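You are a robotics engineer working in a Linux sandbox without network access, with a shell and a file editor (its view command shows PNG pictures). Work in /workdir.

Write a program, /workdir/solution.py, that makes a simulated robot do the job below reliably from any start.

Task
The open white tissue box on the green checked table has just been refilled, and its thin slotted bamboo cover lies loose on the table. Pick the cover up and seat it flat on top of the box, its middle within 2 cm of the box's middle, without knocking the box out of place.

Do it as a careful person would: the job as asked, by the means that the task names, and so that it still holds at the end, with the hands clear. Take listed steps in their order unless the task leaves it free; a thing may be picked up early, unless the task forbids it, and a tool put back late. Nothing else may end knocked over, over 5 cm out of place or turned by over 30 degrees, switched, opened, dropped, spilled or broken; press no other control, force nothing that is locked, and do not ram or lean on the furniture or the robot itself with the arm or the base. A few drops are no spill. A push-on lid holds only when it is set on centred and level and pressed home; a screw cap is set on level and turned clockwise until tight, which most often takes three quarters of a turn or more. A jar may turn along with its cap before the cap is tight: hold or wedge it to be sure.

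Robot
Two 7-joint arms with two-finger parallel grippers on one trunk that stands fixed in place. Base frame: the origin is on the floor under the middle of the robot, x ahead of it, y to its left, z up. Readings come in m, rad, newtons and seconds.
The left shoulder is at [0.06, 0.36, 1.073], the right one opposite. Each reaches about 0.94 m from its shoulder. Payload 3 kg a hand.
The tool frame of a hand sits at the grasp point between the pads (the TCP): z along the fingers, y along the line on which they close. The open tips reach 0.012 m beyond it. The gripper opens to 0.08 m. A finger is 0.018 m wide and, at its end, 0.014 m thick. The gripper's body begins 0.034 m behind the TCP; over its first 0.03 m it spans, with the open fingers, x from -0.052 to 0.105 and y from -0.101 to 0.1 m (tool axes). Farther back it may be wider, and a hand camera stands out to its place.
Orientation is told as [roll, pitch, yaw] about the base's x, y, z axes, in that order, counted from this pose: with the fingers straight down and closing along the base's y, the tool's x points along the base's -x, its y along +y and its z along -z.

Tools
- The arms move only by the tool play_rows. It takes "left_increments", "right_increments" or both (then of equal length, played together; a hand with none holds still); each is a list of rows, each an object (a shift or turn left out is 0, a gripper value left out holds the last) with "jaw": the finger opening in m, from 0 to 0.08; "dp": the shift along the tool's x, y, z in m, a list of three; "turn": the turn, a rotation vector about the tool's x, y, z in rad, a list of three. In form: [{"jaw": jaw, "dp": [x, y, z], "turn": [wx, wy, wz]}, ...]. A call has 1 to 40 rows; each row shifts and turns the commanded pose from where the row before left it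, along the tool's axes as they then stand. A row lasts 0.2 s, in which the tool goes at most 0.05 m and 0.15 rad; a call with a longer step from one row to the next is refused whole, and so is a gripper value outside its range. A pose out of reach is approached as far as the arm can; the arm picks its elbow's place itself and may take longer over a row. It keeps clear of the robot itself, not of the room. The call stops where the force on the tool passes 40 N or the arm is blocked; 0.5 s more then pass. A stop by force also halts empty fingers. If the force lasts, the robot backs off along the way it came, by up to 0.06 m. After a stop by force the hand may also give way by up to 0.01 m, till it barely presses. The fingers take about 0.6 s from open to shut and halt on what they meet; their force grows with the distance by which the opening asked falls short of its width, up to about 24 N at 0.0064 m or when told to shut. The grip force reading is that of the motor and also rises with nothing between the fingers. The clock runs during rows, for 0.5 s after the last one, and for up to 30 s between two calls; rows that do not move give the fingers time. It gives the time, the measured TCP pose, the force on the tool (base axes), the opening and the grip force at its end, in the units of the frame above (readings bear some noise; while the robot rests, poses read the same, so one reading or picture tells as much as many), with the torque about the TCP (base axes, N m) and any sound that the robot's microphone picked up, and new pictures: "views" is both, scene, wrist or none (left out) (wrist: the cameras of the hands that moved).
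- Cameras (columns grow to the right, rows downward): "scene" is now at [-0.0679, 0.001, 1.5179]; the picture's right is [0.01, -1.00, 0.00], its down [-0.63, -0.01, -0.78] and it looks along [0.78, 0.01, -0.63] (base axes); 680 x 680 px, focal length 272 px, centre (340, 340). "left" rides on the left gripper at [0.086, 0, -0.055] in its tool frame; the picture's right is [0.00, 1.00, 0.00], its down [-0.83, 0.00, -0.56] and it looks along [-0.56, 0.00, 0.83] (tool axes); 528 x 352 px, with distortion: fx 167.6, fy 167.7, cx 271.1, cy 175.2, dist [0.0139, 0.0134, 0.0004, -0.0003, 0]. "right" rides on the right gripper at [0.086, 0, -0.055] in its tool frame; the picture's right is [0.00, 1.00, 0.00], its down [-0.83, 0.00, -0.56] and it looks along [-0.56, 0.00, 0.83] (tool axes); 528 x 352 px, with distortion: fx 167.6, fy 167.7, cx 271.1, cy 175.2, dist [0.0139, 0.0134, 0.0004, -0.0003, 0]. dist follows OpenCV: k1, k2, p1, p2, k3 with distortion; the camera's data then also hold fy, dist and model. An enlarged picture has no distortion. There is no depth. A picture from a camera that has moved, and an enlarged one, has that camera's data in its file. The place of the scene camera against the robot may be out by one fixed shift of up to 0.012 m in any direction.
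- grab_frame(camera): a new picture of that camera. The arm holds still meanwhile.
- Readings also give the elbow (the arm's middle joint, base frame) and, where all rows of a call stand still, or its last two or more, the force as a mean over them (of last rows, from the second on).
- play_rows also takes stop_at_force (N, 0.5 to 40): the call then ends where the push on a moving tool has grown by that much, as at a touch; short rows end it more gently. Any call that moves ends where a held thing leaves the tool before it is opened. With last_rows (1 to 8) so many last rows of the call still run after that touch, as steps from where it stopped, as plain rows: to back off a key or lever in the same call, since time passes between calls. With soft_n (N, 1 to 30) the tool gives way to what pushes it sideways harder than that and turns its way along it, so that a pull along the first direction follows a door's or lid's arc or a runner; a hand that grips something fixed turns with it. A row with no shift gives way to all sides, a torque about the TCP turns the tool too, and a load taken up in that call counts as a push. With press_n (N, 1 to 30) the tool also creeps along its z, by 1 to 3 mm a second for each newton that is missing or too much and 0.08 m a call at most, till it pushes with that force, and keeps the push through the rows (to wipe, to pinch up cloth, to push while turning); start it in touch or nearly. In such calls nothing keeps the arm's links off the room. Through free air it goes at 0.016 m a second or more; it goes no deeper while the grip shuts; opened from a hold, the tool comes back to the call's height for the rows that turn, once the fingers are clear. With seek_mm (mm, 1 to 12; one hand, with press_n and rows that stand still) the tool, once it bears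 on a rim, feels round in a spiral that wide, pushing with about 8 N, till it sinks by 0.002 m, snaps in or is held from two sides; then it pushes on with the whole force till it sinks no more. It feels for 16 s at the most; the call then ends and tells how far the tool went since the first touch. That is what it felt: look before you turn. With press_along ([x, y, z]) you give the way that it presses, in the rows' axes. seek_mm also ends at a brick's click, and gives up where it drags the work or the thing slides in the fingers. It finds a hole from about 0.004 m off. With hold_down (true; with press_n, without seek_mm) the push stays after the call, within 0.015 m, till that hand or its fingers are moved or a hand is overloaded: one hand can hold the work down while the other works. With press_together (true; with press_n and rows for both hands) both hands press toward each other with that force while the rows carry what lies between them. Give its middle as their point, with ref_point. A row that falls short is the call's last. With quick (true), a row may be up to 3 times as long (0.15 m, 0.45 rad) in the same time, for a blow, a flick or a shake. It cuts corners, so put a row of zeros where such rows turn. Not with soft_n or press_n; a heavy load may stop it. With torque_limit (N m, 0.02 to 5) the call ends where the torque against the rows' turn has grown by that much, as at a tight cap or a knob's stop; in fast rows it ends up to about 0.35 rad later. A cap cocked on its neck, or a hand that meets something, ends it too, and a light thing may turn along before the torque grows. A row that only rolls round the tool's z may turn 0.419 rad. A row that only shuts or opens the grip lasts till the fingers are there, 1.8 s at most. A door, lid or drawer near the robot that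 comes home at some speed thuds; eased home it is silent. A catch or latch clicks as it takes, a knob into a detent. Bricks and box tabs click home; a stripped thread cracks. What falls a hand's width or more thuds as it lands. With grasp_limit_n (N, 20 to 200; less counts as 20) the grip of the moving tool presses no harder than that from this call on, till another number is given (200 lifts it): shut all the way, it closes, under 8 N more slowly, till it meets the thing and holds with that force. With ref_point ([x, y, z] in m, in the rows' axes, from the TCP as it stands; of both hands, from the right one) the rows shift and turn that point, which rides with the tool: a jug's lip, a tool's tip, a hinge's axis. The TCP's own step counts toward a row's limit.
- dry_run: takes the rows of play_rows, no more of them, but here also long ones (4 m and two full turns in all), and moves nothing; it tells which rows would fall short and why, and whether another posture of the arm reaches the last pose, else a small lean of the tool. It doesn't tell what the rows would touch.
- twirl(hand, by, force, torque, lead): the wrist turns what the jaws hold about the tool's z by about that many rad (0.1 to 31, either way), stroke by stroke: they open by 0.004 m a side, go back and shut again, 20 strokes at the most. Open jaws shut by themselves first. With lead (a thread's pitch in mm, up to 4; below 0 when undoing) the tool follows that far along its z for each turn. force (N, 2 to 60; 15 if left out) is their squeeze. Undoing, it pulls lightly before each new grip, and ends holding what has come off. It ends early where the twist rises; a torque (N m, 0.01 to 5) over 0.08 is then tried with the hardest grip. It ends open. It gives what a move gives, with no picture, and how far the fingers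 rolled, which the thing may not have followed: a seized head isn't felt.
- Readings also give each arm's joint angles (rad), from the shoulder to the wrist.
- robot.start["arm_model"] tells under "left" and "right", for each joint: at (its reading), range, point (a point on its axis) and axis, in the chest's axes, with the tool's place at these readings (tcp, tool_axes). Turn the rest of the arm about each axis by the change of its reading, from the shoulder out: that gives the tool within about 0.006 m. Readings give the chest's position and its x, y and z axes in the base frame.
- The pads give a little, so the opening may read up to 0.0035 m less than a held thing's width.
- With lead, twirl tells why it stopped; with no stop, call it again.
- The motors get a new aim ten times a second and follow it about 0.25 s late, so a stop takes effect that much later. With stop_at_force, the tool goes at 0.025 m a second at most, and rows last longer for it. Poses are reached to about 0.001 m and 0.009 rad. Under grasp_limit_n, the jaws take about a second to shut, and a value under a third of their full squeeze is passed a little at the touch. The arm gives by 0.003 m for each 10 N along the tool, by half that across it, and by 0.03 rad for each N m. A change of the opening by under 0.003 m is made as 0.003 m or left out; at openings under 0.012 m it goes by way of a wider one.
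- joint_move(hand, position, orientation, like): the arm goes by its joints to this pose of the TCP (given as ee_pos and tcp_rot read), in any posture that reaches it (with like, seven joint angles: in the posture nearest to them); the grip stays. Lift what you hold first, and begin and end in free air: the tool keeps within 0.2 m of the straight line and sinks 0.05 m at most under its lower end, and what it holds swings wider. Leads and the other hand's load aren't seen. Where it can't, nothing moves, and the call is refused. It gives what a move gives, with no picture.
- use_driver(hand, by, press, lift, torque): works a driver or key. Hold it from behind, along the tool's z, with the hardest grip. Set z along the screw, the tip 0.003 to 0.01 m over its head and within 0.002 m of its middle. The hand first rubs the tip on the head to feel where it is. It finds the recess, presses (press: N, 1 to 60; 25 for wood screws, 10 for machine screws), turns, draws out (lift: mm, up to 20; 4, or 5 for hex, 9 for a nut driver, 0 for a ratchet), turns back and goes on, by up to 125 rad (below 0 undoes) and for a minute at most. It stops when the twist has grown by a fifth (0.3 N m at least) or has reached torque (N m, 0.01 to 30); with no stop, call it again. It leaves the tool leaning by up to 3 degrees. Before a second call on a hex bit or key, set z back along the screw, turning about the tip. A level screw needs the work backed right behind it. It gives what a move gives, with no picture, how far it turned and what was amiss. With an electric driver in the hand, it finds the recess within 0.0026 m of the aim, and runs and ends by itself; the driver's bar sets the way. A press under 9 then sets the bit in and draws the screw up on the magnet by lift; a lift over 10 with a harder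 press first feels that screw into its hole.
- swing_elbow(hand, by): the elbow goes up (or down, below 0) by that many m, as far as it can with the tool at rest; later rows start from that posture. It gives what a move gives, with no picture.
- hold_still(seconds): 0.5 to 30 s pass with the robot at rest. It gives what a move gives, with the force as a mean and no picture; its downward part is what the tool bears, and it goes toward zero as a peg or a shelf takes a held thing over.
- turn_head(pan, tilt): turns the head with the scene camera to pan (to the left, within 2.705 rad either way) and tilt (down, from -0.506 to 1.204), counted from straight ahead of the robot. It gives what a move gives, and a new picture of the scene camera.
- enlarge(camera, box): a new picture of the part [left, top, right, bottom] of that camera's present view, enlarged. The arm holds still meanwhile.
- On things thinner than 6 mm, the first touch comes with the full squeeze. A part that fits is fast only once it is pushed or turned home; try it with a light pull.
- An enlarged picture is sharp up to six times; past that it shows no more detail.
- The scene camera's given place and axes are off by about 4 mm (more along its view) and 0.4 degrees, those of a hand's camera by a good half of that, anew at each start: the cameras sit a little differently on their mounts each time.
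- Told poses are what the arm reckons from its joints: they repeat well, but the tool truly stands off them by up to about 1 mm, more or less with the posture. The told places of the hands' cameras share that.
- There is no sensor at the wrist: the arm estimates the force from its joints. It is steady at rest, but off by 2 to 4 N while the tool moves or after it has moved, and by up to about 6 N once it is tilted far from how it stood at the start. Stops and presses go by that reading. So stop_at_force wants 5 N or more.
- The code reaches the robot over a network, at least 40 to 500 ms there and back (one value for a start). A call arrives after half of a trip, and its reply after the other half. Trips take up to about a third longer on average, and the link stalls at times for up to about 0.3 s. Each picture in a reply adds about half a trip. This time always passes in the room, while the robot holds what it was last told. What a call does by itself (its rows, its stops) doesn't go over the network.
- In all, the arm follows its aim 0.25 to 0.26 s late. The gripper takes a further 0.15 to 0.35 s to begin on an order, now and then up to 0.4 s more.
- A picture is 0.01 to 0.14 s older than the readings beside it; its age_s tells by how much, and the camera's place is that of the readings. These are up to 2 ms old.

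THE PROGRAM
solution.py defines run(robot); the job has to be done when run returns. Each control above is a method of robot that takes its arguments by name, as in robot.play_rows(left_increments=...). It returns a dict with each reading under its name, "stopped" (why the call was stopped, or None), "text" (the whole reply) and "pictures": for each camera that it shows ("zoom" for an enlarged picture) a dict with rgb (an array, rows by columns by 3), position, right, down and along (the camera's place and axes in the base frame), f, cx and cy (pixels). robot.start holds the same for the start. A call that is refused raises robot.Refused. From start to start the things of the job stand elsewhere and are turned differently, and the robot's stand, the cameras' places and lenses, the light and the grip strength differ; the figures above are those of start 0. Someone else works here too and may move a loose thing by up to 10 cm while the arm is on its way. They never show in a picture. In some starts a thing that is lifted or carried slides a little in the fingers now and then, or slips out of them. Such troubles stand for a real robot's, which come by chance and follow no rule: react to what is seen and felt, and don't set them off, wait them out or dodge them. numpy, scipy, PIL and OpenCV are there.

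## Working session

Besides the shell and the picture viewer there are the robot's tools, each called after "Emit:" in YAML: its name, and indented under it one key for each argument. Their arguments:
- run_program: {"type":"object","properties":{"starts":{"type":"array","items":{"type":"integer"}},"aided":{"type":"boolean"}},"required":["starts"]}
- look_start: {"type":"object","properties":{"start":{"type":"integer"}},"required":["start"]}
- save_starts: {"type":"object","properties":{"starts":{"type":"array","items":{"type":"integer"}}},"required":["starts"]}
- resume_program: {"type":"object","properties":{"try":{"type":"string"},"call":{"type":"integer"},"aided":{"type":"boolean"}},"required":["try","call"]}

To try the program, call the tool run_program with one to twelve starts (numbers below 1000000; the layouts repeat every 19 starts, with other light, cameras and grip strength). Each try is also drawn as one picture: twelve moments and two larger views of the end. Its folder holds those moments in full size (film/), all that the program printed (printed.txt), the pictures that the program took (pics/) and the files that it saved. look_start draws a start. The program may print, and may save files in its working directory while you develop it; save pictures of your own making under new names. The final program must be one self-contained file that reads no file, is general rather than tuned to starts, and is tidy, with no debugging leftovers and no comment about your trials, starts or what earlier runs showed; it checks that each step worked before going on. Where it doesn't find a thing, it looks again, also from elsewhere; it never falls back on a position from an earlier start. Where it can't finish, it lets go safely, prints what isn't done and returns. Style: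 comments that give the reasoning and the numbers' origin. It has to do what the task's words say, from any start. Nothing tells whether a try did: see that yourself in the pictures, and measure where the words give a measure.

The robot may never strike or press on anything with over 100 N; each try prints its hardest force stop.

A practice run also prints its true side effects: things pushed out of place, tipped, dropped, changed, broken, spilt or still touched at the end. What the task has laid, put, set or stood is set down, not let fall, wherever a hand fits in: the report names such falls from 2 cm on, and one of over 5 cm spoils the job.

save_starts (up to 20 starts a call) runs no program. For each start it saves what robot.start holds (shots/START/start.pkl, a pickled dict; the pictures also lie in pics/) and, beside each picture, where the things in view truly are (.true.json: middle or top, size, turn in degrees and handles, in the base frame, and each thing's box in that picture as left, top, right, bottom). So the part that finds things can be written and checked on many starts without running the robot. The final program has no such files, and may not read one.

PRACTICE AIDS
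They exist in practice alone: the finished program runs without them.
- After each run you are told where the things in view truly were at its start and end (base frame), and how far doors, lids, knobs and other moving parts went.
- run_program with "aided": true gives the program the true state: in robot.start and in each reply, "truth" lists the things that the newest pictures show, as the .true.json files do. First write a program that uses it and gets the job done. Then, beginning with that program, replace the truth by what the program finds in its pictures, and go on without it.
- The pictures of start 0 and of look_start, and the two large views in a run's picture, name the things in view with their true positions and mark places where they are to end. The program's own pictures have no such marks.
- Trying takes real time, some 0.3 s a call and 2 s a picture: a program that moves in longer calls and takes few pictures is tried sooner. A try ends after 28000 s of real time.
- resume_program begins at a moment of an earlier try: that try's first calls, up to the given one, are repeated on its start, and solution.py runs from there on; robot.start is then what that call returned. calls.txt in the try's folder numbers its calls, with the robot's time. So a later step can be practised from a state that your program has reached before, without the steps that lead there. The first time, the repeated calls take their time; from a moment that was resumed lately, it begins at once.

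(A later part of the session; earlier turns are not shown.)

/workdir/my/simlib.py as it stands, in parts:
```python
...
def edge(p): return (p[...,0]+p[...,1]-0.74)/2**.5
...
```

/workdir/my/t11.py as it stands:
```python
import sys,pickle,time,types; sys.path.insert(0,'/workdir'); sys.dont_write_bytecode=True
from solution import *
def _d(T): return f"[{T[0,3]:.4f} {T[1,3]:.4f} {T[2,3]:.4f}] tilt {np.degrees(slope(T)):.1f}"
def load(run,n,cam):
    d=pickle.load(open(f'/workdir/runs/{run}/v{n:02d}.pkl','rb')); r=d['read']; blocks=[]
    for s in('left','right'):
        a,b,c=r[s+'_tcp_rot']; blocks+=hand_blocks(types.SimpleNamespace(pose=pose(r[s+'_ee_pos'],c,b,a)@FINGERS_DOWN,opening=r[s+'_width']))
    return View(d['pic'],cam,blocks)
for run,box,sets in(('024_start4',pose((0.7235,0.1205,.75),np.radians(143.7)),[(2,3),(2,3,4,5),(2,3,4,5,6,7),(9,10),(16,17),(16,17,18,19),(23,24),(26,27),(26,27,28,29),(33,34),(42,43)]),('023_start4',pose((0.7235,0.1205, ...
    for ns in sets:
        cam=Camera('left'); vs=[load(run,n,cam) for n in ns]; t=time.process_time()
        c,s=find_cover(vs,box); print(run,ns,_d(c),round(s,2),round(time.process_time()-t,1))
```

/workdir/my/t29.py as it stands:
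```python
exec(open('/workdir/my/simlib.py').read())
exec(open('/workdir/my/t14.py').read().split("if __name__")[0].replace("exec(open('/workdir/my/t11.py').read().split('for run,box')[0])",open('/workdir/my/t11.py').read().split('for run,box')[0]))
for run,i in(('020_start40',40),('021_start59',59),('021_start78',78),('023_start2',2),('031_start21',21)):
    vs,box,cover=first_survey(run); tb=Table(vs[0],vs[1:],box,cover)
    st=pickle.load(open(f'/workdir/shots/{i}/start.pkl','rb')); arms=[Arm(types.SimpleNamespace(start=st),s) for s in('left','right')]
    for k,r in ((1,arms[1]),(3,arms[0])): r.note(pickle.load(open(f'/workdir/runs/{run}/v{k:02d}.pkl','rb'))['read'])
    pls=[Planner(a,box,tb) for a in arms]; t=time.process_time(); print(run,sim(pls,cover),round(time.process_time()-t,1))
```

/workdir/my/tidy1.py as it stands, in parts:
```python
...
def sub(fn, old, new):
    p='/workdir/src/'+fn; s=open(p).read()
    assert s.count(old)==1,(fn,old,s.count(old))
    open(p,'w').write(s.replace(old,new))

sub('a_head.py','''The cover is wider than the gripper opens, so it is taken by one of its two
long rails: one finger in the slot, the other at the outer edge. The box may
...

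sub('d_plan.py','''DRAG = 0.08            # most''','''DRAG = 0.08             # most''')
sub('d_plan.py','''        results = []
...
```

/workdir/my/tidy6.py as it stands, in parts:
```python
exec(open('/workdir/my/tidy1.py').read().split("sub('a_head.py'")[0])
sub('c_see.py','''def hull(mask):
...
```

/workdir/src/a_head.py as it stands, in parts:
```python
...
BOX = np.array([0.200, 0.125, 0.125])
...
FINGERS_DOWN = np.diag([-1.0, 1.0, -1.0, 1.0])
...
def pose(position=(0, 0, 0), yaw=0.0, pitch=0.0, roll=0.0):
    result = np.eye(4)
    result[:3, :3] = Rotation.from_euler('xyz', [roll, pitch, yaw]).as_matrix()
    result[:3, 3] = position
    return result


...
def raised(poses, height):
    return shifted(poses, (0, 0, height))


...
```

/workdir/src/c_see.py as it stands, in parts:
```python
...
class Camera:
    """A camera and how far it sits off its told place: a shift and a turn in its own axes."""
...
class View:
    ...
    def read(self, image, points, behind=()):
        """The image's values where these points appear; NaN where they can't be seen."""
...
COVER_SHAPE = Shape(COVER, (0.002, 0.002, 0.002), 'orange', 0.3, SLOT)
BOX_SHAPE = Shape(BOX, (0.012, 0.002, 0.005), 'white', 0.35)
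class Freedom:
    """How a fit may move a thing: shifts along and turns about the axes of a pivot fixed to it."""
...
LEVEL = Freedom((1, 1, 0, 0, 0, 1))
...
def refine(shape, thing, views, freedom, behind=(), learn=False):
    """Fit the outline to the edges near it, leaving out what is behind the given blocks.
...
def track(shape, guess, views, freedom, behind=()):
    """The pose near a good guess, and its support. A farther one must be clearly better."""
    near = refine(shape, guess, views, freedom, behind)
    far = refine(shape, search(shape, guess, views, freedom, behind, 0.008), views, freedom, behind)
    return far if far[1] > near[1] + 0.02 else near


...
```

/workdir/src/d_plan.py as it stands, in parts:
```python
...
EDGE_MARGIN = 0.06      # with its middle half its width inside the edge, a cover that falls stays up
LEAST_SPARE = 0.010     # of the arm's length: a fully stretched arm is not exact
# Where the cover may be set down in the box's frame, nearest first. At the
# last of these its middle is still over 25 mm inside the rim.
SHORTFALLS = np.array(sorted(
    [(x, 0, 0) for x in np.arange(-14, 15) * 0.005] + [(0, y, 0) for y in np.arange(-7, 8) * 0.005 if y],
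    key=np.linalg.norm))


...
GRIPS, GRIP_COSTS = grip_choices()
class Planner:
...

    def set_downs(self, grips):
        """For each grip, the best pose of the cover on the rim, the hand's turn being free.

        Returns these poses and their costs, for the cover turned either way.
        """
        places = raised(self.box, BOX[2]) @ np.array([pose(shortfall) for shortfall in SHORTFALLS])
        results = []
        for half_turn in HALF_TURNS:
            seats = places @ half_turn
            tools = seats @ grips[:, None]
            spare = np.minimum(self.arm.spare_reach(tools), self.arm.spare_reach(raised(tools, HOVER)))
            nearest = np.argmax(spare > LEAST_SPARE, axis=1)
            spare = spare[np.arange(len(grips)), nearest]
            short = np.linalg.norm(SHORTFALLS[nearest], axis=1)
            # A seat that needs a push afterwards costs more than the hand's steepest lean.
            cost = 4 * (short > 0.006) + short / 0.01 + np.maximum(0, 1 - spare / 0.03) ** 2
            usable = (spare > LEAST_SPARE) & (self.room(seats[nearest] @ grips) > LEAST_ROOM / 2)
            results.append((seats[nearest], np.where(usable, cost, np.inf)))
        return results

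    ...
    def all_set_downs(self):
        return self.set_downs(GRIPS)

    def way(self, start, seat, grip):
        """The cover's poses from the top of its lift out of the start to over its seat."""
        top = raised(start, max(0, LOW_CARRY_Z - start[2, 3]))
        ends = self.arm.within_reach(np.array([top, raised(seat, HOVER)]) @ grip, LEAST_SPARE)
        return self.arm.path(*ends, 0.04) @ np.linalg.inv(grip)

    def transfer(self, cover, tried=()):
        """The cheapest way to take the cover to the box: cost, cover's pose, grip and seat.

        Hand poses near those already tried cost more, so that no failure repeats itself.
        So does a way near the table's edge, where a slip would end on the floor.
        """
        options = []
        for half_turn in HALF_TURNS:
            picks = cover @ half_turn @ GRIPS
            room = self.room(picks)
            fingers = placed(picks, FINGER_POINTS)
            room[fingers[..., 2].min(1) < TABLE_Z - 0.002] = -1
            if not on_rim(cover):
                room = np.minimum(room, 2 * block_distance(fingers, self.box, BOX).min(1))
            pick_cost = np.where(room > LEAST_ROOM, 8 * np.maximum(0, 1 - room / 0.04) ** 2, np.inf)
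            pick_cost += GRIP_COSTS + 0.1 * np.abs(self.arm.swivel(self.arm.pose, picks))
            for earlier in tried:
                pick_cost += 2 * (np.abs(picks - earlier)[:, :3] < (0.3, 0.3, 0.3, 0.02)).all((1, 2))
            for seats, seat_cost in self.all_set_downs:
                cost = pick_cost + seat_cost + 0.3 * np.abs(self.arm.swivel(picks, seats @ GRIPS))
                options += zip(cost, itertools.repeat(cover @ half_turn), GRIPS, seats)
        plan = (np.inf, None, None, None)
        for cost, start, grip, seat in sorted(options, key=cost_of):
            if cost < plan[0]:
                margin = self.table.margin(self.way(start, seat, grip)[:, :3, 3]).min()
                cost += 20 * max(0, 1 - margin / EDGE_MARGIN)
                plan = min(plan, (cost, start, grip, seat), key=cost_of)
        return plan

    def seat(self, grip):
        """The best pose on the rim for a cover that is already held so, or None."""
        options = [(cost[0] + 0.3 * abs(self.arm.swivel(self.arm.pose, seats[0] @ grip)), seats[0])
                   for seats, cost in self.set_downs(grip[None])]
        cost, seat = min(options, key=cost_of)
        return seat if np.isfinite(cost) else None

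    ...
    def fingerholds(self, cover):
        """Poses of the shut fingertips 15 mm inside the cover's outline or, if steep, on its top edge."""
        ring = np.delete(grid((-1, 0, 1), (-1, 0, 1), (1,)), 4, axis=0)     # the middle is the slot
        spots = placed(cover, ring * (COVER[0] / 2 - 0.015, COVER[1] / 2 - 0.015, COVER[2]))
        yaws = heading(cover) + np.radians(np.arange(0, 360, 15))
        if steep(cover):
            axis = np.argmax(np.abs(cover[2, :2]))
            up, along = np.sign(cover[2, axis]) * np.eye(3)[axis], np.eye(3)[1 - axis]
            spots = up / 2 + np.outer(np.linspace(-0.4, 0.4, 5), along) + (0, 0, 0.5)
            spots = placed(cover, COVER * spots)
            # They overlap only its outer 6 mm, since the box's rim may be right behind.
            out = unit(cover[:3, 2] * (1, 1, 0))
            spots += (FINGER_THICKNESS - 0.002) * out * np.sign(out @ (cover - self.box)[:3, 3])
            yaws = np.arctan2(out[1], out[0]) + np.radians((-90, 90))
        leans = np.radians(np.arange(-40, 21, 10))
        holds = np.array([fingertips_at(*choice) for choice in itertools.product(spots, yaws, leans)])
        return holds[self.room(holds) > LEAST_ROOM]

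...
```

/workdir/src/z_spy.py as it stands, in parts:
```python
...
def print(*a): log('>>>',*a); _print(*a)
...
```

Emit:
run_program:
  starts: [4,7,11,21]
  aided: true

```text
start 4: the program ran to its end; ended at 158 s after 82 calls; force stops 0; side effects: none; picture: runs/034_start4/film.png
truly, at the start (base frame, m): bamboo tissue box cover middle [0.838, 0.226, 0.754], turned -45.0 degrees; tissue box middle [0.724, 0.122, 0.812], turned -36.0 degrees; leather handbag middle [0.518, 0.489, 0.837], turned 52.0 degrees; menu cover middle [0.766, 0.659, 0.774], turned to -0.0 degrees (shut 0.0, open 175.0); menu book middle [0.762, 0.657, 0.762], turned -60.0 degrees
truly, at the end (base frame, m): bamboo tissue box cover middle [0.725, 0.121, 0.879], turned -36.0 degrees; tissue box middle [0.724, 0.122, 0.812], turned -36.0 degrees
truly, parts that move: menu cover turns from 0 (shut) to 175 (open) degrees: -0 at the start, -0 to -0 on the way, -0 at the end; wipe pack lid turns from 0 (shut) to 150 (open) degrees: -0 at the start, -0 to -0 on the way, -0 at the end
Setback: a move of the left arm ended early (stopped in row 4 (left hand): the held thing left the tool; the commanded pose is now the measured one).
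Done: the cover lies flat on the box, 2 mm off its middle.

start 7: the program ran to its end; ended at 164 s after 86 calls; force stops 0; side effects: none; picture: runs/034_start7/film.png
truly, at the start (base frame, m): bamboo tissue box cover middle [0.846, 0.212, 0.754], turned -45.0 degrees; tissue box middle [0.747, 0.089, 0.812], turned 144.0 degrees; leather handbag middle [0.483, 0.525, 0.837], turned 52.0 degrees
truly, at the end (base frame, m): bamboo tissue box cover middle [0.747, 0.09, 0.879], turned -36.0 degrees; tissue box middle [0.747, 0.09, 0.812], turned 144.0 degrees
truly, parts that move: wipe pack lid turns from 0 (shut) to 150 (open) degrees: -0 at the start, -0 to -0 on the way, -0 at the end; menu cover turns from 0 (shut) to 175 (open) degrees: -0 at the start, -0 to -0 on the way, -0 at the end
Setback: a move of the left arm ended early (stopped in row 12 (left hand): the held thing left the tool; the commanded pose is now the measured one).
Done: the cover lies flat on the box, 2 mm off its middle.

start 11: the program ran to its end; ended at 139 s after 60 calls; force stops 0; side effects: none; picture: runs/034_start11/film.png
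truly, at the start (base frame, m): bamboo tissue box cover middle [0.894, 0.201, 0.754], turned -45.0 degrees; tissue box middle [0.839, -0.01, 0.812], turned -45.0 degrees; leather handbag middle [0.518, 0.489, 0.837], turned 52.0 degrees
truly, at the end (base frame, m): bamboo tissue box cover middle [0.837, -0.011, 0.879], turned -45.0 degrees; tissue box middle [0.839, -0.01, 0.812], turned -45.0 degrees
truly, parts that move: wipe pack lid turns from 0 (shut) to 150 (open) degrees: -0 at the start, -0 to -0 on the way, -0 at the end; menu cover turns from 0 (shut) to 175 (open) degrees: -0 at the start, -0 to -0 on the way, -0 at the end
Done: the cover lies flat on the box, 2 mm off its middle.

start 21: the program ran to its end; ended at 353 s after 143 calls; force stops 0; side effects: wipes1 was pushed out of place; picture: runs/034_start21/film.png
truly, at the start (base frame, m): bamboo tissue box cover middle [0.645, 0.256, 0.754], turned -45.0 degrees; tissue box middle [0.924, -0.079, 0.812], turned -49.0 degrees; leather handbag middle [0.518, 0.489, 0.837], turned 52.0 degrees
truly, at the end (base frame, m): bamboo tissue box cover middle [0.926, -0.079, 0.879], turned -50.0 degrees; tissue box middle [0.924, -0.079, 0.812], turned -49.0 degrees
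truly, parts that move: wipe pack lid turns from 0 (shut) to 150 (open) degrees: -0 at the start, -0 to -0 on the way, -0 at the end; menu cover turns from 0 (shut) to 175 (open) degrees: -0 at the start, -0 to -0 on the way, -0 at the end
Setback: a move of the left arm ended early (stopped in row 5 (left hand): the held thing left the tool; the commanded pose is now the measured one).
Setback: the box is out of reach with this grip.
Setback: a move of the left arm ended early (stopped in row 5 (left hand): the held thing left the tool; the commanded pose is now the measured one).
Done: the cover lies flat on the box, 4 mm off its middle.
```

```bash
cd /workdir; cut -c1-230 runs/034_start21/log.txt | grep -v "transfer .* none"
```

```text
  v01 call 3 t=5.0 survey scene [('cover', [0.645, 0.256, 0.754], -45.0, 0), ('e box', [0.924, -0.079, 0.812], -49.0, 0)]
     track [0.9227 -0.0655 0.7500] yaw 129.5 tilt 0.0 0.93
     find_things box [0.9227 -0.0655 0.7500] yaw 129.5 tilt 0.0 0.93 cover [0.6434 0.2676 0.7500] yaw 135.5 tilt 0.0 1.00
  v02 call 5 t=11.6 survey left [('cover', [0.645, 0.256, 0.754], -45.0, 0), ('e box', [0.924, -0.079, 0.812], -49.0, 0)]
  v03 call 7 t=15.8 survey left [('cover', [0.645, 0.256, 0.754], -45.0, 0), ('e box', [0.924, -0.079, 0.812], -49.0, 0)]
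     track [0.9238 -0.0777 0.7500] yaw 129.9 tilt 0.0 0.93
     find_things box [0.9240 -0.0780 0.7500] yaw 130.0 tilt 0.0 0.94 cover [0.6468 0.2562 0.7500] yaw 134.8 tilt 0.0 1.00
FAR [ 0.324 -0.106  0.   ] 0.018744687157644366 [0.5570 0.2808 0.7724] yaw -30.2 tilt 20.0
     set_jaws 0.0000 -> 0.0
  v04 call 10 t=25.3 check_cover left [('cover', [0.645, 0.256, 0.754], -45.0, 0), ('e box', [0.924, -0.079, 0.812], -49.0, 0)]
     track [0.6453 0.2566 0.7500] yaw 135.2 tilt 0.0 0.99
   stop: stopped in row 10 (left hand): the force on the tool changed by as much as was asked; the commanded pose now lies on the row's line, as far along as t
     feel 6 N, ended [-0.8 -0.1  6.8] from goal
  v05 call 18 t=50.1 survey scene [('cover', [0.972, 0.168, 0.754], -33.0, 0), ('e box', [0.924, -0.079, 0.812], -49.0, 0)]
     track [0.9226 -0.0654 0.7500] yaw 129.6 tilt 0.0 0.94
     find_things box [0.9226 -0.0654 0.7500] yaw 129.6 tilt 0.0 0.94 cover [0.9733 0.1819 0.7500] yaw 147.4 tilt 0.0 0.99
  v06 call 20 t=56.2 survey left [('cover', [0.972, 0.168, 0.754], -33.0, 0), ('e box', [0.924, -0.079, 0.812], -49.0, 0)]
  v07 call 22 t=59.6 survey left [('cover', [0.972, 0.168, 0.754], -33.0, 0), ('e box', [0.924, -0.079, 0.812], -49.0, 0)]
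     track [0.9239 -0.0785 0.7500] yaw 130.4 tilt 0.0 0.96
     find_things box [0.9239 -0.0785 0.7500] yaw 130.4 tilt 0.0 0.96 cover [0.9735 0.1696 0.7500] yaw 147.9 tilt 0.0 0.96
     transfer left cost 16.4 tip [ 0.075 -0.002] lean -30 off [0.07 0.  ]
     transfer left cost 16.4 tip [ 0.075 -0.002] lean -30 off [0.07 0.  ]
     transfer left cost 16.4 tip [ 0.075 -0.002] lean -30 off [0.07 0.  ]
     drag left cost 34.7 [0.8799 0.1723 0.7724] yaw -32.1 tilt 20.0 -> [0.7999 0.1723 0.7724] yaw -32.1 tilt 20.0
     drag right none
     set_jaws 0.0000 -> 0.0
  v08 call 25 t=69.4 check_cover left [('cover', [0.972, 0.168, 0.754], -33.0, 0), ('e box', [0.924, -0.079, 0.812], -49.0, 0)]
     track [0.9721 0.1684 0.7500] yaw 147.6 tilt 0.0 1.00
   stop: stopped in row 12 (left hand): the force on the tool changed by as much as was asked; the commanded pose now lies on the row's line, as far along as t
     feel 6 N, ended [ 0.8 -0.1  6.9] from goal
  v09 call 31 t=85.1 survey scene [('cover', [0.894, 0.167, 0.754], -33.0, 0), ('e box', [0.924, -0.079, 0.812], -49.0, 0)]
     track [0.9226 -0.0657 0.7500] yaw 129.6 tilt 0.0 0.93
     find_things box [0.9226 -0.0657 0.7500] yaw 129.6 tilt 0.0 0.93 cover [0.8927 0.1794 0.7500] yaw 148.4 tilt 0.0 0.99
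  v10 call 33 t=91.2 survey left [('cover', [0.894, 0.167, 0.754], -33.0, 0), ('e box', [0.924, -0.079, 0.812], -49.0, 0)]
  v11 call 35 t=94.7 survey left [('cover', [0.894, 0.167, 0.754], -33.0, 0), ('e box', [0.924, -0.079, 0.812], -49.0, 0)]
     track [0.9243 -0.0785 0.7500] yaw 130.4 tilt 0.0 0.96
     find_things box [0.9243 -0.0785 0.7500] yaw 130.4 tilt 0.0 0.96 cover [0.8953 0.1683 0.7500] yaw 147.7 tilt 0.0 1.00
     transfer left cost 16.4 tip [ 0.075 -0.002] lean -30 off [0.07 0.  ]
     set_jaws 0.0615 -> 0.0612
  v12 call 38 t=105.7 check_cover left [('cover', [0.894, 0.167, 0.754], -33.0, 0), ('e box', [0.924, -0.079, 0.812], -49.0, 0)]
     track [0.8963 0.1666 0.7500] yaw 147.2 tilt 0.0 1.00
  v13 call 40 t=108.8 check_cover left [('cover', [0.894, 0.167, 0.754], -33.0, 0), ('e box', [0.924, -0.079, 0.812], -49.0, 0)]
     track [0.8952 0.1661 0.7500] yaw 147.3 tilt 0.0 1.00
   stop: stopped in row 10 (left hand): the force on the tool changed by as much as was asked; the commanded pose now lies on the row's line, as far along as t
     feel 6 N, ended [ 0.7 -0.4  3.9] from goal
  v14 call 43 t=114.2 check_cover left [('cover', [0.894, 0.167, 0.754], -33.0, 0), ('e box', [0.924, -0.079, 0.812], -49.0, 0)]
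     track [0.8948 0.1662 0.7500] yaw 147.2 tilt 0.0 0.99
     set_jaws 0.0000 -> 0.0493
   stop: stopped in row 5 (left hand): the held thing left the tool; the commanded pose is now the measured one
>>> Setback: a move of the left arm ended early (stopped in row 5 (left hand): the held thing left the tool; the commanded pose is now the measured one).
  v15 call 50 t=130.0 survey scene [('cover', [0.894, 0.166, 0.754], -33.0, 0), ('e box', [0.924, -0.079, 0.812], -49.0, 0)]
     track [0.9225 -0.0655 0.7500] yaw 129.6 tilt 0.0 0.94
     find_things box [0.9225 -0.0655 0.7500] yaw 129.6 tilt 0.0 0.94 cover [0.8937 0.1782 0.7500] yaw 148.4 tilt 0.0 0.99
  v16 call 52 t=136.1 survey left [('cover', [0.894, 0.166, 0.754], -33.0, 0), ('e box', [0.924, -0.079, 0.812], -49.0, 0)]
  v17 call 54 t=139.5 survey left [('cover', [0.894, 0.166, 0.754], -33.0, 0), ('e box', [0.924, -0.079, 0.812], -49.0, 0)]
     track [0.9251 -0.0791 0.7500] yaw 130.4 tilt 0.0 0.97
     find_things box [0.9251 -0.0791 0.7500] yaw 130.4 tilt 0.0 0.97 cover [0.8970 0.1663 0.7500] yaw 147.5 tilt 0.0 1.00
     transfer left cost 18.4 tip [ 0.075 -0.002] lean -30 off [0.07 0.  ]
     set_jaws 0.0615 -> 0.0612
  v18 call 57 t=150.6 check_cover left [('cover', [0.894, 0.166, 0.754], -33.0, 0), ('e box', [0.924, -0.079, 0.812], -49.0, 0)]
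     track [0.8966 0.1654 0.7500] yaw 147.1 tilt 0.0 1.00
  v19 call 59 t=153.9 check_cover left [('cover', [0.894, 0.166, 0.754], -33.0, 0), ('e box', [0.924, -0.079, 0.812], -49.0, 0)]
     track [0.8961 0.1645 0.7500] yaw 146.9 tilt 0.0 1.00
   stop: stopped in row 9 (left hand): the force on the tool changed by as much as was asked; the commanded pose now lies on the row's line, as far along as th
     feel 6 N, ended [ 0.  -0.9  4. ] from goal
  v20 call 62 t=159.3 check_cover left [('cover', [0.894, 0.166, 0.754], -33.0, 0), ('e box', [0.924, -0.079, 0.812], -49.0, 0)]
     track [0.8957 0.1649 0.7500] yaw 146.9 tilt 0.0 0.98
     set_jaws 0.0000 -> 0.0493
     with_cover_at 0.920
  v21 call 67 t=168.5 check_grip left [('cover', [0.896, 0.164, 0.924], -33.0, 0), ('e box', [0.924, -0.079, 0.812], -49.0, 0)]
     track [0.8973 0.1635 0.9179] yaw 146.7 tilt 4.0 0.99
  v22 call 69 t=172.1 check_grip left [('cover', [0.875, -0.021, 0.912], -49.0, 4), ('e box', [0.924, -0.079, 0.812], -49.0, 0)]
     track [0.8762 -0.0229 0.9059] yaw 130.9 tilt 0.3 1.00
  v23 call 70 t=172.1 check_box scene [('cover', [0.875, -0.021, 0.911], -49.0, 4), ('e box', [0.924, -0.079, 0.812], -49.0, 0)]
     check_box False [0.9242 -0.0784 0.7500] yaw 130.4 tilt 0.0
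>>> Setback: the box is out of reach with this grip.
     with_cover_at 0.955
   stop: stopped in row 10 (left hand): the force on the tool changed by as much as was asked; the commanded pose now lies on the row's line, as far along as t
     feel 5 N, ended [ 0.  -0.6  7.6] from goal
     set_jaws 0.0595 -> 0.0594
  v24 call 79 t=196.0 survey scene [('cover', [0.894, 0.166, 0.754], -33.0, 0), ('e box', [0.924, -0.079, 0.812], -49.0, 0)]
     track [0.9225 -0.0655 0.7500] yaw 129.7 tilt 0.0 0.93
     find_things box [0.9225 -0.0655 0.7500] yaw 129.7 tilt 0.0 0.93 cover [0.8934 0.1780 0.7500] yaw 148.3 tilt 0.0 0.99
  v25 call 81 t=202.1 survey left [('cover', [0.894, 0.166, 0.754], -33.0, 0), ('e box', [0.924, -0.079, 0.812], -49.0, 0)]
  v26 call 83 t=205.5 survey left [('cover', [0.894, 0.166, 0.754], -33.0, 0), ('e box', [0.924, -0.079, 0.812], -49.0, 0)]
     track [0.9249 -0.0791 0.7500] yaw 130.4 tilt 0.0 0.96
     find_things box [0.9249 -0.0791 0.7500] yaw 130.4 tilt 0.0 0.96 cover [0.8965 0.1661 0.7500] yaw 147.2 tilt 0.0 1.00
     transfer left cost 20.4 tip [ 0.075 -0.002] lean -30 off [0.07 0.  ]
     set_jaws 0.0615 -> 0.0623
  v27 call 86 t=216.5 check_cover left [('cover', [0.894, 0.166, 0.754], -33.0, 0), ('e box', [0.924, -0.079, 0.812], -49.0, 0)]
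     track [0.8963 0.1650 0.7500] yaw 146.8 tilt 0.0 1.00
  v28 call 88 t=219.6 check_cover left [('cover', [0.894, 0.166, 0.754], -33.0, 0), ('e box', [0.924, -0.079, 0.812], -49.0, 0)]
     track [0.8957 0.1649 0.7500] yaw 146.8 tilt 0.0 1.00
   stop: stopped in row 9 (left hand): the force on the tool changed by as much as was asked; the commanded pose now lies on the row's line, as far along as th
     feel 6 N, ended [0.3 0.2 3.8] from goal
  v29 call 91 t=224.9 check_cover left [('cover', [0.894, 0.166, 0.754], -33.0, 0), ('e box', [0.924, -0.079, 0.812], -49.0, 0)]
     track [0.8953 0.1649 0.7500] yaw 146.8 tilt 0.0 0.99
     set_jaws 0.0000 -> 0.0493
     with_cover_at 0.920
   stop: stopped in row 5 (left hand): the held thing left the tool; the commanded pose is now the measured one
>>> Setback: a move of the left arm ended early (stopped in row 5 (left hand): the held thing left the tool; the commanded pose is now the measured one).
  v30 call 99 t=242.4 survey scene [('cover', [0.885, 0.167, 0.754], -36.0, 0), ('e box', [0.924, -0.079, 0.812], -49.0, 0)]
     track [0.9225 -0.0655 0.7500] yaw 129.6 tilt 0.0 0.93
     find_things box [0.9225 -0.0655 0.7500] yaw 129.6 tilt 0.0 0.93 cover [0.8836 0.1796 0.7500] yaw 143.9 tilt 0.0 1.00
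  v31 call 101 t=248.5 survey left [('cover', [0.885, 0.167, 0.754], -36.0, 0), ('e box', [0.924, -0.079, 0.812], -49.0, 0)]
  v32 call 103 t=252.0 survey left [('cover', [0.885, 0.167, 0.754], -36.0, 0), ('e box', [0.924, -0.079, 0.812], -49.0, 0)]
     track [0.9251 -0.0793 0.7500] yaw 130.3 tilt 0.0 0.97
     find_things box [0.9251 -0.0793 0.7500] yaw 130.3 tilt 0.0 0.97 cover [0.8880 0.1674 0.7500] yaw 143.9 tilt 0.0 1.00
     transfer left cost 13.5 tip [0.03  0.038] lean -25 off [0.06 0.  ]
     set_jaws 0.0615 -> 0.0612
  v33 call 106 t=265.0 check_cover left [('cover', [0.885, 0.167, 0.754], -36.0, 0), ('e box', [0.924, -0.079, 0.812], -49.0, 0)]
     track [0.8866 0.1644 0.7500] yaw 143.7 tilt 0.0 1.00
  v34 call 108 t=268.1 check_cover left [('cover', [0.885, 0.167, 0.754], -36.0, 0), ('e box', [0.924, -0.079, 0.812], -49.0, 0)]
     track [0.8860 0.1650 0.7500] yaw 143.7 tilt 0.0 1.00
   stop: stopped in row 9 (left hand): the force on the tool changed by as much as was asked; the commanded pose now lies on the row's line, as far along as th
     feel 6 N, ended [-0.4  0.1  3.9] from goal
  v35 call 111 t=273.4 check_cover left [('cover', [0.885, 0.167, 0.754], -36.0, 0), ('e box', [0.924, -0.079, 0.812], -49.0, 0)]
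     track [0.8855 0.1653 0.7500] yaw 143.6 tilt 0.0 0.98
     set_jaws 0.0000 -> 0.049
     with_cover_at 0.920
  v36 call 116 t=282.6 check_grip left [('cover', [0.885, 0.166, 0.924], -36.0, 0), ('e box', [0.924, -0.079, 0.812], -49.0, 0)]
     track [0.8850 0.1641 0.9204] yaw 143.9 tilt 0.1 0.99
  v37 call 118 t=286.5 check_grip left [('cover', [0.886, -0.03, 0.908], -50.0, 3), ('e box', [0.924, -0.079, 0.812], -49.0, 0)]
     track [0.8854 -0.0319 0.9038] yaw 130.3 tilt 2.2 0.99
  v38 call 119 t=286.5 check_box scene [('cover', [0.886, -0.03, 0.907], -50.0, 3), ('e box', [0.924, -0.079, 0.812], -49.0, 0)]
     check_box False [0.9243 -0.0786 0.7500] yaw 130.3 tilt 0.0
   stop: stopped in row 9 (left hand): the force on the tool changed by as much as was asked; the commanded pose now lies on the row's line, as far along as th
     feel 5 N, ended [ 0.4  0.2 10.3] from goal
     set_jaws 0.0595 -> 0.06
  v39 call 127 t=307.6 survey scene [('cover', [0.889, -0.035, 0.879], -50.0, 0), ('e box', [0.924, -0.079, 0.812], -49.0, 0)]
     track [0.9225 -0.0659 0.7500] yaw 129.7 tilt 0.0 0.89
     find_things box [0.9225 -0.0659 0.7500] yaw 129.7 tilt 0.0 0.89 cover [0.8888 -0.0213 0.8750] yaw 131.2 tilt 0.0 0.99
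  v40 call 129 t=313.8 survey left [('cover', [0.889, -0.035, 0.879], -50.0, 0), ('e box', [0.924, -0.079, 0.812], -49.0, 0)]
  v41 call 131 t=317.0 survey left [('cover', [0.889, -0.035, 0.879], -50.0, 0), ('e box', [0.924, -0.079, 0.812], -49.0, 0)]
     track [0.9260 -0.0808 0.7500] yaw 130.3 tilt 0.0 0.92
     find_things box [0.9260 -0.0808 0.7500] yaw 130.3 tilt 0.0 0.92 cover [0.8903 -0.0344 0.8750] yaw 130.3 tilt 0.0 1.00
     stroke left [0.8544 0.0078 0.8844] yaw -49.6 tilt 30.0
     set_jaws 0.0600 -> 0.06
     feel 8 N, ended [-0.6  0.6  0.5] from goal
  v42 call 139 t=342.7 survey scene [('cover', [0.926, -0.079, 0.879], -50.0, 0), ('e box', [0.924, -0.079, 0.812], -49.0, 0)]
     track [0.9214 -0.0661 0.7500] yaw 131.0 tilt 0.0 0.95
     find_things box [0.9214 -0.0661 0.7500] yaw 131.0 tilt 0.0 0.95 cover [0.9273 -0.0662 0.8750] yaw 130.1 tilt 0.0 0.99
  v43 call 141 t=348.8 survey left [('cover', [0.926, -0.079, 0.879], -50.0, 0), ('e box', [0.924, -0.079, 0.812], -49.0, 0)]
  v44 call 143 t=351.9 survey left [('cover', [0.926, -0.079, 0.879], -50.0, 0), ('e box', [0.924, -0.079, 0.812], -49.0, 0)]
     track [0.9237 -0.0785 0.7500] yaw 130.2 tilt 0.0 1.00
     find_things box [0.9237 -0.0785 0.7500] yaw 130.2 tilt 0.0 1.00 cover [0.9275 -0.0781 0.8750] yaw 130.4 tilt 0.0 1.00
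>>> Done: the cover lies flat on the box, 4 mm off its middle.
```

View /workdir/runs/034_start21/film.png

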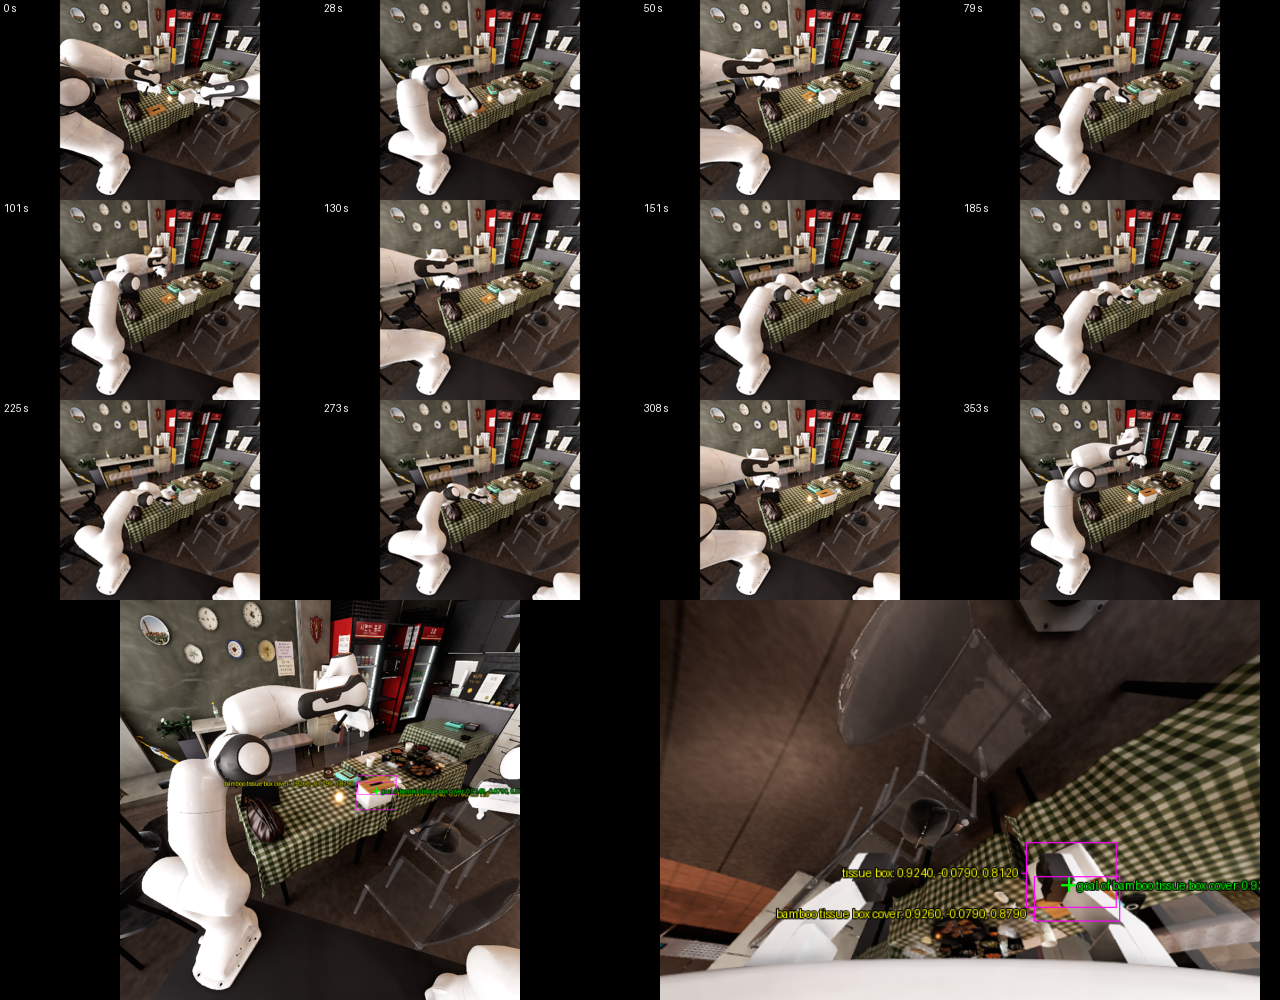

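```bash
cd /workdir; for s in 4 7 11; do echo == $s; cut -c1-170 runs/034_start$s/log.txt | grep -v "transfer .* none" | grep "FAR\|drag\|find_things\|>>>\|feel"; done
```

```text
== 4
     find_things box [0.7241 0.1374 0.7500] yaw 144.1 tilt 0.0 0.88 cover [0.8366 0.2500 0.7500] yaw 136.2 tilt 0.0 0.87
     find_things box [0.7230 0.1202 0.7500] yaw 143.6 tilt 0.0 0.94 cover [0.8385 0.2239 0.7500] yaw 134.6 tilt 0.0 1.00
FAR [ 0.093 -0.032  0.   ] 0.020136929425655217 [0.7786 0.2852 0.7730] yaw 104.6 tilt 40.0
     feel 6 N, ended [0.2 0.1 5.9] from goal
     find_things box [0.7238 0.1370 0.7500] yaw 144.0 tilt 0.0 0.90 cover [0.9261 0.2065 0.7500] yaw 129.6 tilt 0.0 0.93
     find_things box [0.7232 0.1204 0.7500] yaw 143.7 tilt 0.0 0.94 cover [0.9258 0.1884 0.7500] yaw 130.0 tilt 0.0 0.98
     drag left cost 18.3 [0.8348 0.2229 0.7700] yaw -125.0 tilt 0.0 -> [0.7655 0.2629 0.7700] yaw -125.0 tilt 0.0
     drag right none
     feel 6 N, ended [0.5 0.4 6.1] from goal
     find_things box [0.7237 0.1371 0.7500] yaw 144.2 tilt 0.0 0.87 cover [0.8590 0.2479 0.7500] yaw 131.1 tilt 0.0 0.98
     find_things box [0.7230 0.1201 0.7500] yaw 143.6 tilt 0.0 0.95 cover [0.8574 0.2277 0.7500] yaw 130.3 tilt 0.0 0.99
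     feel 6 N, ended [1.  0.5 3. ] from goal
>>> Setback: a move of the left arm ended early (stopped in row 4 (left hand): the held thing left the tool; the commanded pose is now the measured one).
     find_things box [0.7237 0.1371 0.7500] yaw 144.3 tilt 0.0 0.88 cover [0.8611 0.2515 0.7500] yaw 131.1 tilt 0.0 0.99
     find_things box [0.7225 0.1198 0.7500] yaw 143.5 tilt 0.0 0.94 cover [0.8600 0.2317 0.7500] yaw 130.2 tilt 0.0 0.99
     feel 6 N, ended [ 0.4 -0.   2.9] from goal
     feel 5 N, ended [ 0.3 -0.3  9.9] from goal
     find_things box [0.7235 0.1368 0.7500] yaw 144.6 tilt 0.0 0.83 cover [0.7274 0.1352 0.8750] yaw 143.7 tilt 0.0 0.97
     find_things box [0.7231 0.1201 0.7500] yaw 143.9 tilt 0.0 0.96 cover [0.7246 0.1189 0.8750] yaw 143.6 tilt 0.0 1.00
>>> Done: the cover lies flat on the box, 2 mm off its middle.
== 7
     find_things box [0.7349 0.0821 0.7500] yaw 144.4 tilt 0.0 0.93 cover [0.8339 0.2033 0.7500] yaw 135.2 tilt 0.0 0.97
     find_things box [0.7487 0.0889 0.7500] yaw 144.0 tilt 0.0 0.96 cover [0.8477 0.2125 0.7500] yaw 135.1 tilt 0.0 0.98
FAR [ 0.092 -0.034  0.   ] 0.014367639723958228 [0.7871 0.2732 0.7730] yaw 120.1 tilt 40.0
     feel 6 N, ended [0.4 0.7 6.1] from goal
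     find_things box [0.7349 0.0821 0.7500] yaw 144.4 tilt 0.0 0.94 cover [0.8974 0.1739 0.7500] yaw 127.9 tilt 0.0 1.00
     find_things box [0.7477 0.0889 0.7500] yaw 144.3 tilt 0.0 0.97 cover [0.9120 0.1831 0.7500] yaw 127.8 tilt 0.0 0.98
     drag left cost 19.4 [0.9016 0.2789 0.7724] yaw -7.2 tilt 20.0 -> [0.9016 0.3589 0.7724] yaw -7.2 tilt 20.0
     drag right none
     feel 6 N, ended [ 0.6 -0.5  6.1] from goal
     find_things box [0.7349 0.0821 0.7500] yaw 144.6 tilt 0.0 0.94 cover [0.8972 0.2516 0.7500] yaw 127.3 tilt 0.0 1.00
     find_things box [0.7490 0.0893 0.7500] yaw 144.3 tilt 0.0 0.97 cover [0.9125 0.2617 0.7500] yaw 127.4 tilt 0.0 1.00
     feel 6 N, ended [-0.1 -0.   3.1] from goal
>>> Setback: a move of the left arm ended early (stopped in row 12 (left hand): the held thing left the tool; the commanded pose is now the measured one).
     find_things box [0.7356 0.0826 0.7500] yaw 144.6 tilt 0.0 0.96 cover [0.7467 0.0916 0.8750] yaw 144.9 tilt 0.0 1.00
     find_things box [0.7483 0.0893 0.7500] yaw 144.0 tilt 0.0 1.00 cover [0.7596 0.1002 0.8750] yaw 145.6 tilt 0.0 1.00
     feel 6 N, ended [-0.3  0.2  0.3] from goal
     feel 5 N, ended [ 0.1 -0.4 10.1] from goal
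     find_things box [0.7356 0.0827 0.7500] yaw 144.6 tilt 0.0 0.96 cover [0.7370 0.0801 0.8750] yaw 143.3 tilt 0.0 0.98
     find_things box [0.7485 0.0904 0.7500] yaw 144.8 tilt 0.0 1.00 cover [0.7500 0.0891 0.8750] yaw 143.7 tilt 0.0 1.00
>>> Done: the cover lies flat on the box, 2 mm off its middle.
== 11
     find_things box [0.8372 -0.0118 0.7500] yaw 134.6 tilt 0.0 0.89 cover [0.8937 0.1983 0.7500] yaw 134.3 tilt 0.0 1.00
     find_things box [0.8395 -0.0119 0.7500] yaw 135.1 tilt 0.0 1.00 cover [0.8943 0.1982 0.7500] yaw 135.1 tilt 0.0 1.00
FAR [ 0.077 -0.048  0.   ] 0.028394167356387296 [0.8358 0.2578 0.7729] yaw 165.1 tilt 30.0
     feel 6 N, ended [ 0.6 -0.2  6.2] from goal
     find_things box [0.8374 -0.0118 0.7500] yaw 134.3 tilt 0.0 0.88 cover [0.9574 0.1483 0.7500] yaw 128.6 tilt 0.0 0.99
     find_things box [0.8379 -0.0110 0.7500] yaw 135.0 tilt 0.0 1.00 cover [0.9574 0.1513 0.7500] yaw 127.6 tilt 0.0 0.99
     drag left cost 21.0 [0.8686 0.1880 0.7729] yaw 112.6 tilt 30.0 -> [0.7993 0.2280 0.7729] yaw 112.6 tilt 30.0
     drag right none
     feel 6 N, ended [0.7 0.1 6.3] from goal
     find_things box [0.8372 -0.0120 0.7500] yaw 134.4 tilt 0.0 0.88 cover [0.8865 0.1891 0.7500] yaw 123.6 tilt 0.0 0.99
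     find_things box [0.8385 -0.0116 0.7500] yaw 135.0 tilt 0.0 1.00 cover [0.8886 0.1851 0.7500] yaw 124.6 tilt 0.0 1.00
     feel 6 N, ended [0.  0.4 3.2] from goal
     feel 5 N, ended [0.2 0.4 8.7] from goal
     find_things box [0.8372 -0.0120 0.7500] yaw 134.5 tilt 0.0 0.98 cover [0.8390 -0.0146 0.8750] yaw 134.8 tilt 0.0 0.99
     find_things box [0.8389 -0.0113 0.7500] yaw 135.5 tilt 0.0 1.00 cover [0.8379 -0.0138 0.8750] yaw 134.9 tilt 0.0 1.00
>>> Done: the cover lies flat on the box, 2 mm off its middle.
```

```bash
cd /workdir; cat > my/t31.py <<'EOF'
exec(open('/workdir/my/t11.py').read().split('for run,box')[0])
from PIL import Image
ims=[Image.fromarray(pickle.load(open(f'runs/034_start21/v{k:02d}.pkl','rb'))['pic']['rgb']).crop((250,270,410,410)).resize((480,420),Image.LANCZOS) for k in(1,5,42)]
Image.fromarray(np.hstack(ims)).save('my/wipes.png')
def tool(run,n,s='left'):
    r=pickle.load(open(f'/workdir/runs/{run}/v{n:02d}.pkl','rb'))['read']; a,b,c=r[s+'_tcp_rot']; return pose(r[s+'_ee_pos'],c,b,a)@FINGERS_DOWN
run='034_start21'; cam=Camera('left')
box=pose((0.9251,-0.0791,.75),np.radians(130.4)); cov=pose((0.8957,0.1649,.75),np.radians(146.9))
refine(BOX_SHAPE,box,[load(run,16,cam),load(run,17,cam)],LEVEL,learn=True)
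for n in(18,19,20): cov=refine(COVER_SHAPE,cov,[load(run,n,cam)],LEVEL,learn=True)[0]
g=np.linalg.inv(cov)@raised(tool(run,20),0.001)
for n in(21,22):
    v=load(run,n,cam); held=tool(run,n)@np.linalg.inv(g); fr=Freedom((1,0.3,0.7,0.2,0.7,0.15),g)
    for name,(c,s) in(('fixed',refine(COVER_SHAPE,held,[v],Freedom((0,)*6))),('near',refine(COVER_SHAPE,held,[v],fr)),('track',track(COVER_SHAPE,held,[v],fr))): print(n,name,_d(c),round(s,3))
EOF
python my/t31.py
```

```text
21 fixed [0.8952 0.1650 0.9203] tilt 0.1 0.711
21 near [0.8973 0.1635 0.9179] tilt 4.0 0.994
21 track [0.8973 0.1635 0.9179] tilt 4.0 0.994
22 fixed [0.8741 -0.0210 0.9069] tilt 3.9 0.806
22 near [0.8758 -0.0226 0.9078] tilt 4.5 0.992
22 track [0.8758 -0.0226 0.9078] tilt 4.5 0.992
```

View /workdir/my/wipes.png

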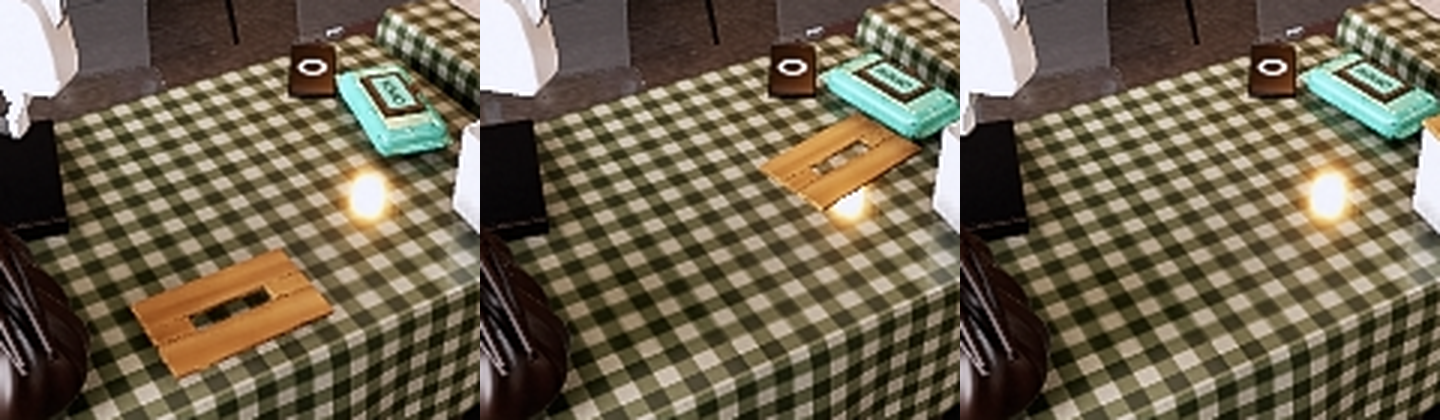

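```bash
cd /workdir; python - <<'EOF'
exec(open('/workdir/my/tidy1.py').read().split("sub('a_head.py'")[0])
sub('d_plan.py','''# Where the cover may be set down in the box's frame, nearest first. At the
# last of these its middle is still over 25 mm inside the rim.
SHORTFALLS = np.array(sorted(
    [(x, 0, 0) for x in np.arange(-14, 15) * 0.005] + [(0, y, 0) for y in np.arange(-7, 8) * 0.005 if y],
    key=np.linalg.norm))
''','''# Places along the box's two axes, nearest to its middle first, and how far inside the rim they lie.
SHORTFALLS = np.array(sorted((count * 0.005 * axis for count in range(-20, 21) for axis in np.eye(3)[:2]),
                             key=np.linalg.norm))
INSIDE_RIM = (BOX / 2 - np.abs(SHORTFALLS))[:, :2].min(1)
''')
sub('d_plan.py','''    def set_downs(self, grips):
        """For each grip, the best pose of the cover on the rim, the hand's turn being free.

        Returns these poses and their costs, for the cover turned either way.
        """
        places = raised(self.box, BOX[2]) @ np.array([pose(shortfall) for shortfall in SHORTFALLS])
''','''    def set_downs(self, grips, inside):
        """For each grip, the best pose of the cover with its middle at least this far inside the rim.

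        Returns these poses and their costs, for the cover turned either way.
        """
        shortfalls = SHORTFALLS[INSIDE_RIM > inside]
        places = raised(self.box, BOX[2]) @ np.array([pose(shortfall) for shortfall in shortfalls])
''')
sub('d_plan.py','np.linalg.norm(SHORTFALLS[nearest], axis=1)','np.linalg.norm(shortfalls[nearest], axis=1)')
sub('d_plan.py','''        return self.set_downs(GRIPS)
''','''        """These keep 15 mm in reserve, as a cover that slides in the fingers can cost that much reach."""
        return self.set_downs(GRIPS, LEAST_INSIDE + 0.015)
''')
sub('d_plan.py','self.set_downs(grip[None])','self.set_downs(grip[None], LEAST_INSIDE)')
sub('d_plan.py','''LEAST_SPARE = 0.010 ''','''LEAST_INSIDE = 0.012    # from the cover's middle to where it would tip off the rim: thrice the error
LEAST_SPARE = 0.010 ''')
sub('d_plan.py','''            for earlier in tried:
                pick_cost += 2 * (np.abs(picks - earlier)[:, :3] < (0.3, 0.3, 0.3, 0.02)).all((1, 2))
''','''            repeats = sum((np.abs(picks - earlier)[:, :3] < (0.3, 0.3, 0.3, 0.02)).all((1, 2))
                          for earlier in tried)
            pick_cost += np.where(repeats < 4, 2 * repeats, np.inf)
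''')
sub('d_plan.py','''"""Poses of the shut fingertips 15 mm inside the cover's outline or, if steep, on its top edge."""''','''"""Poses of the shut fingertips 15 mm inside the cover's outline, or on a steep one's top."""''')
sub('d_plan.py','''"""These keep 15 mm in reserve, as a cover that slides in the fingers can cost that much reach."""''','''"""With 15 mm in reserve, since a cover that sags in the fingers can cost that much reach."""''')
EOF
./build.sh src/z_spy.py; awk 'length>105{print FILENAME": "FNR}' src/[a-e]*.py; cp solution.py my/with_spy.py; ./build.sh; python my/t29.py; ./build.sh src/z_spy.py
```

```text
src/d_plan.py: 13
020_start40 l c17.3 s7 m 7.9/11.3 0.4
021_start59 Dr(0.68,0.18) r c18.4 s2 m 4.7/ 9.0 3.9
021_start78 l c17.2 s7 m 7.7/11.1 0.4
023_start2 l c15.0 s7 m 7.6/11.0 0.4
031_start21 l c17.2 s7 m 8.1/11.6 0.4
```

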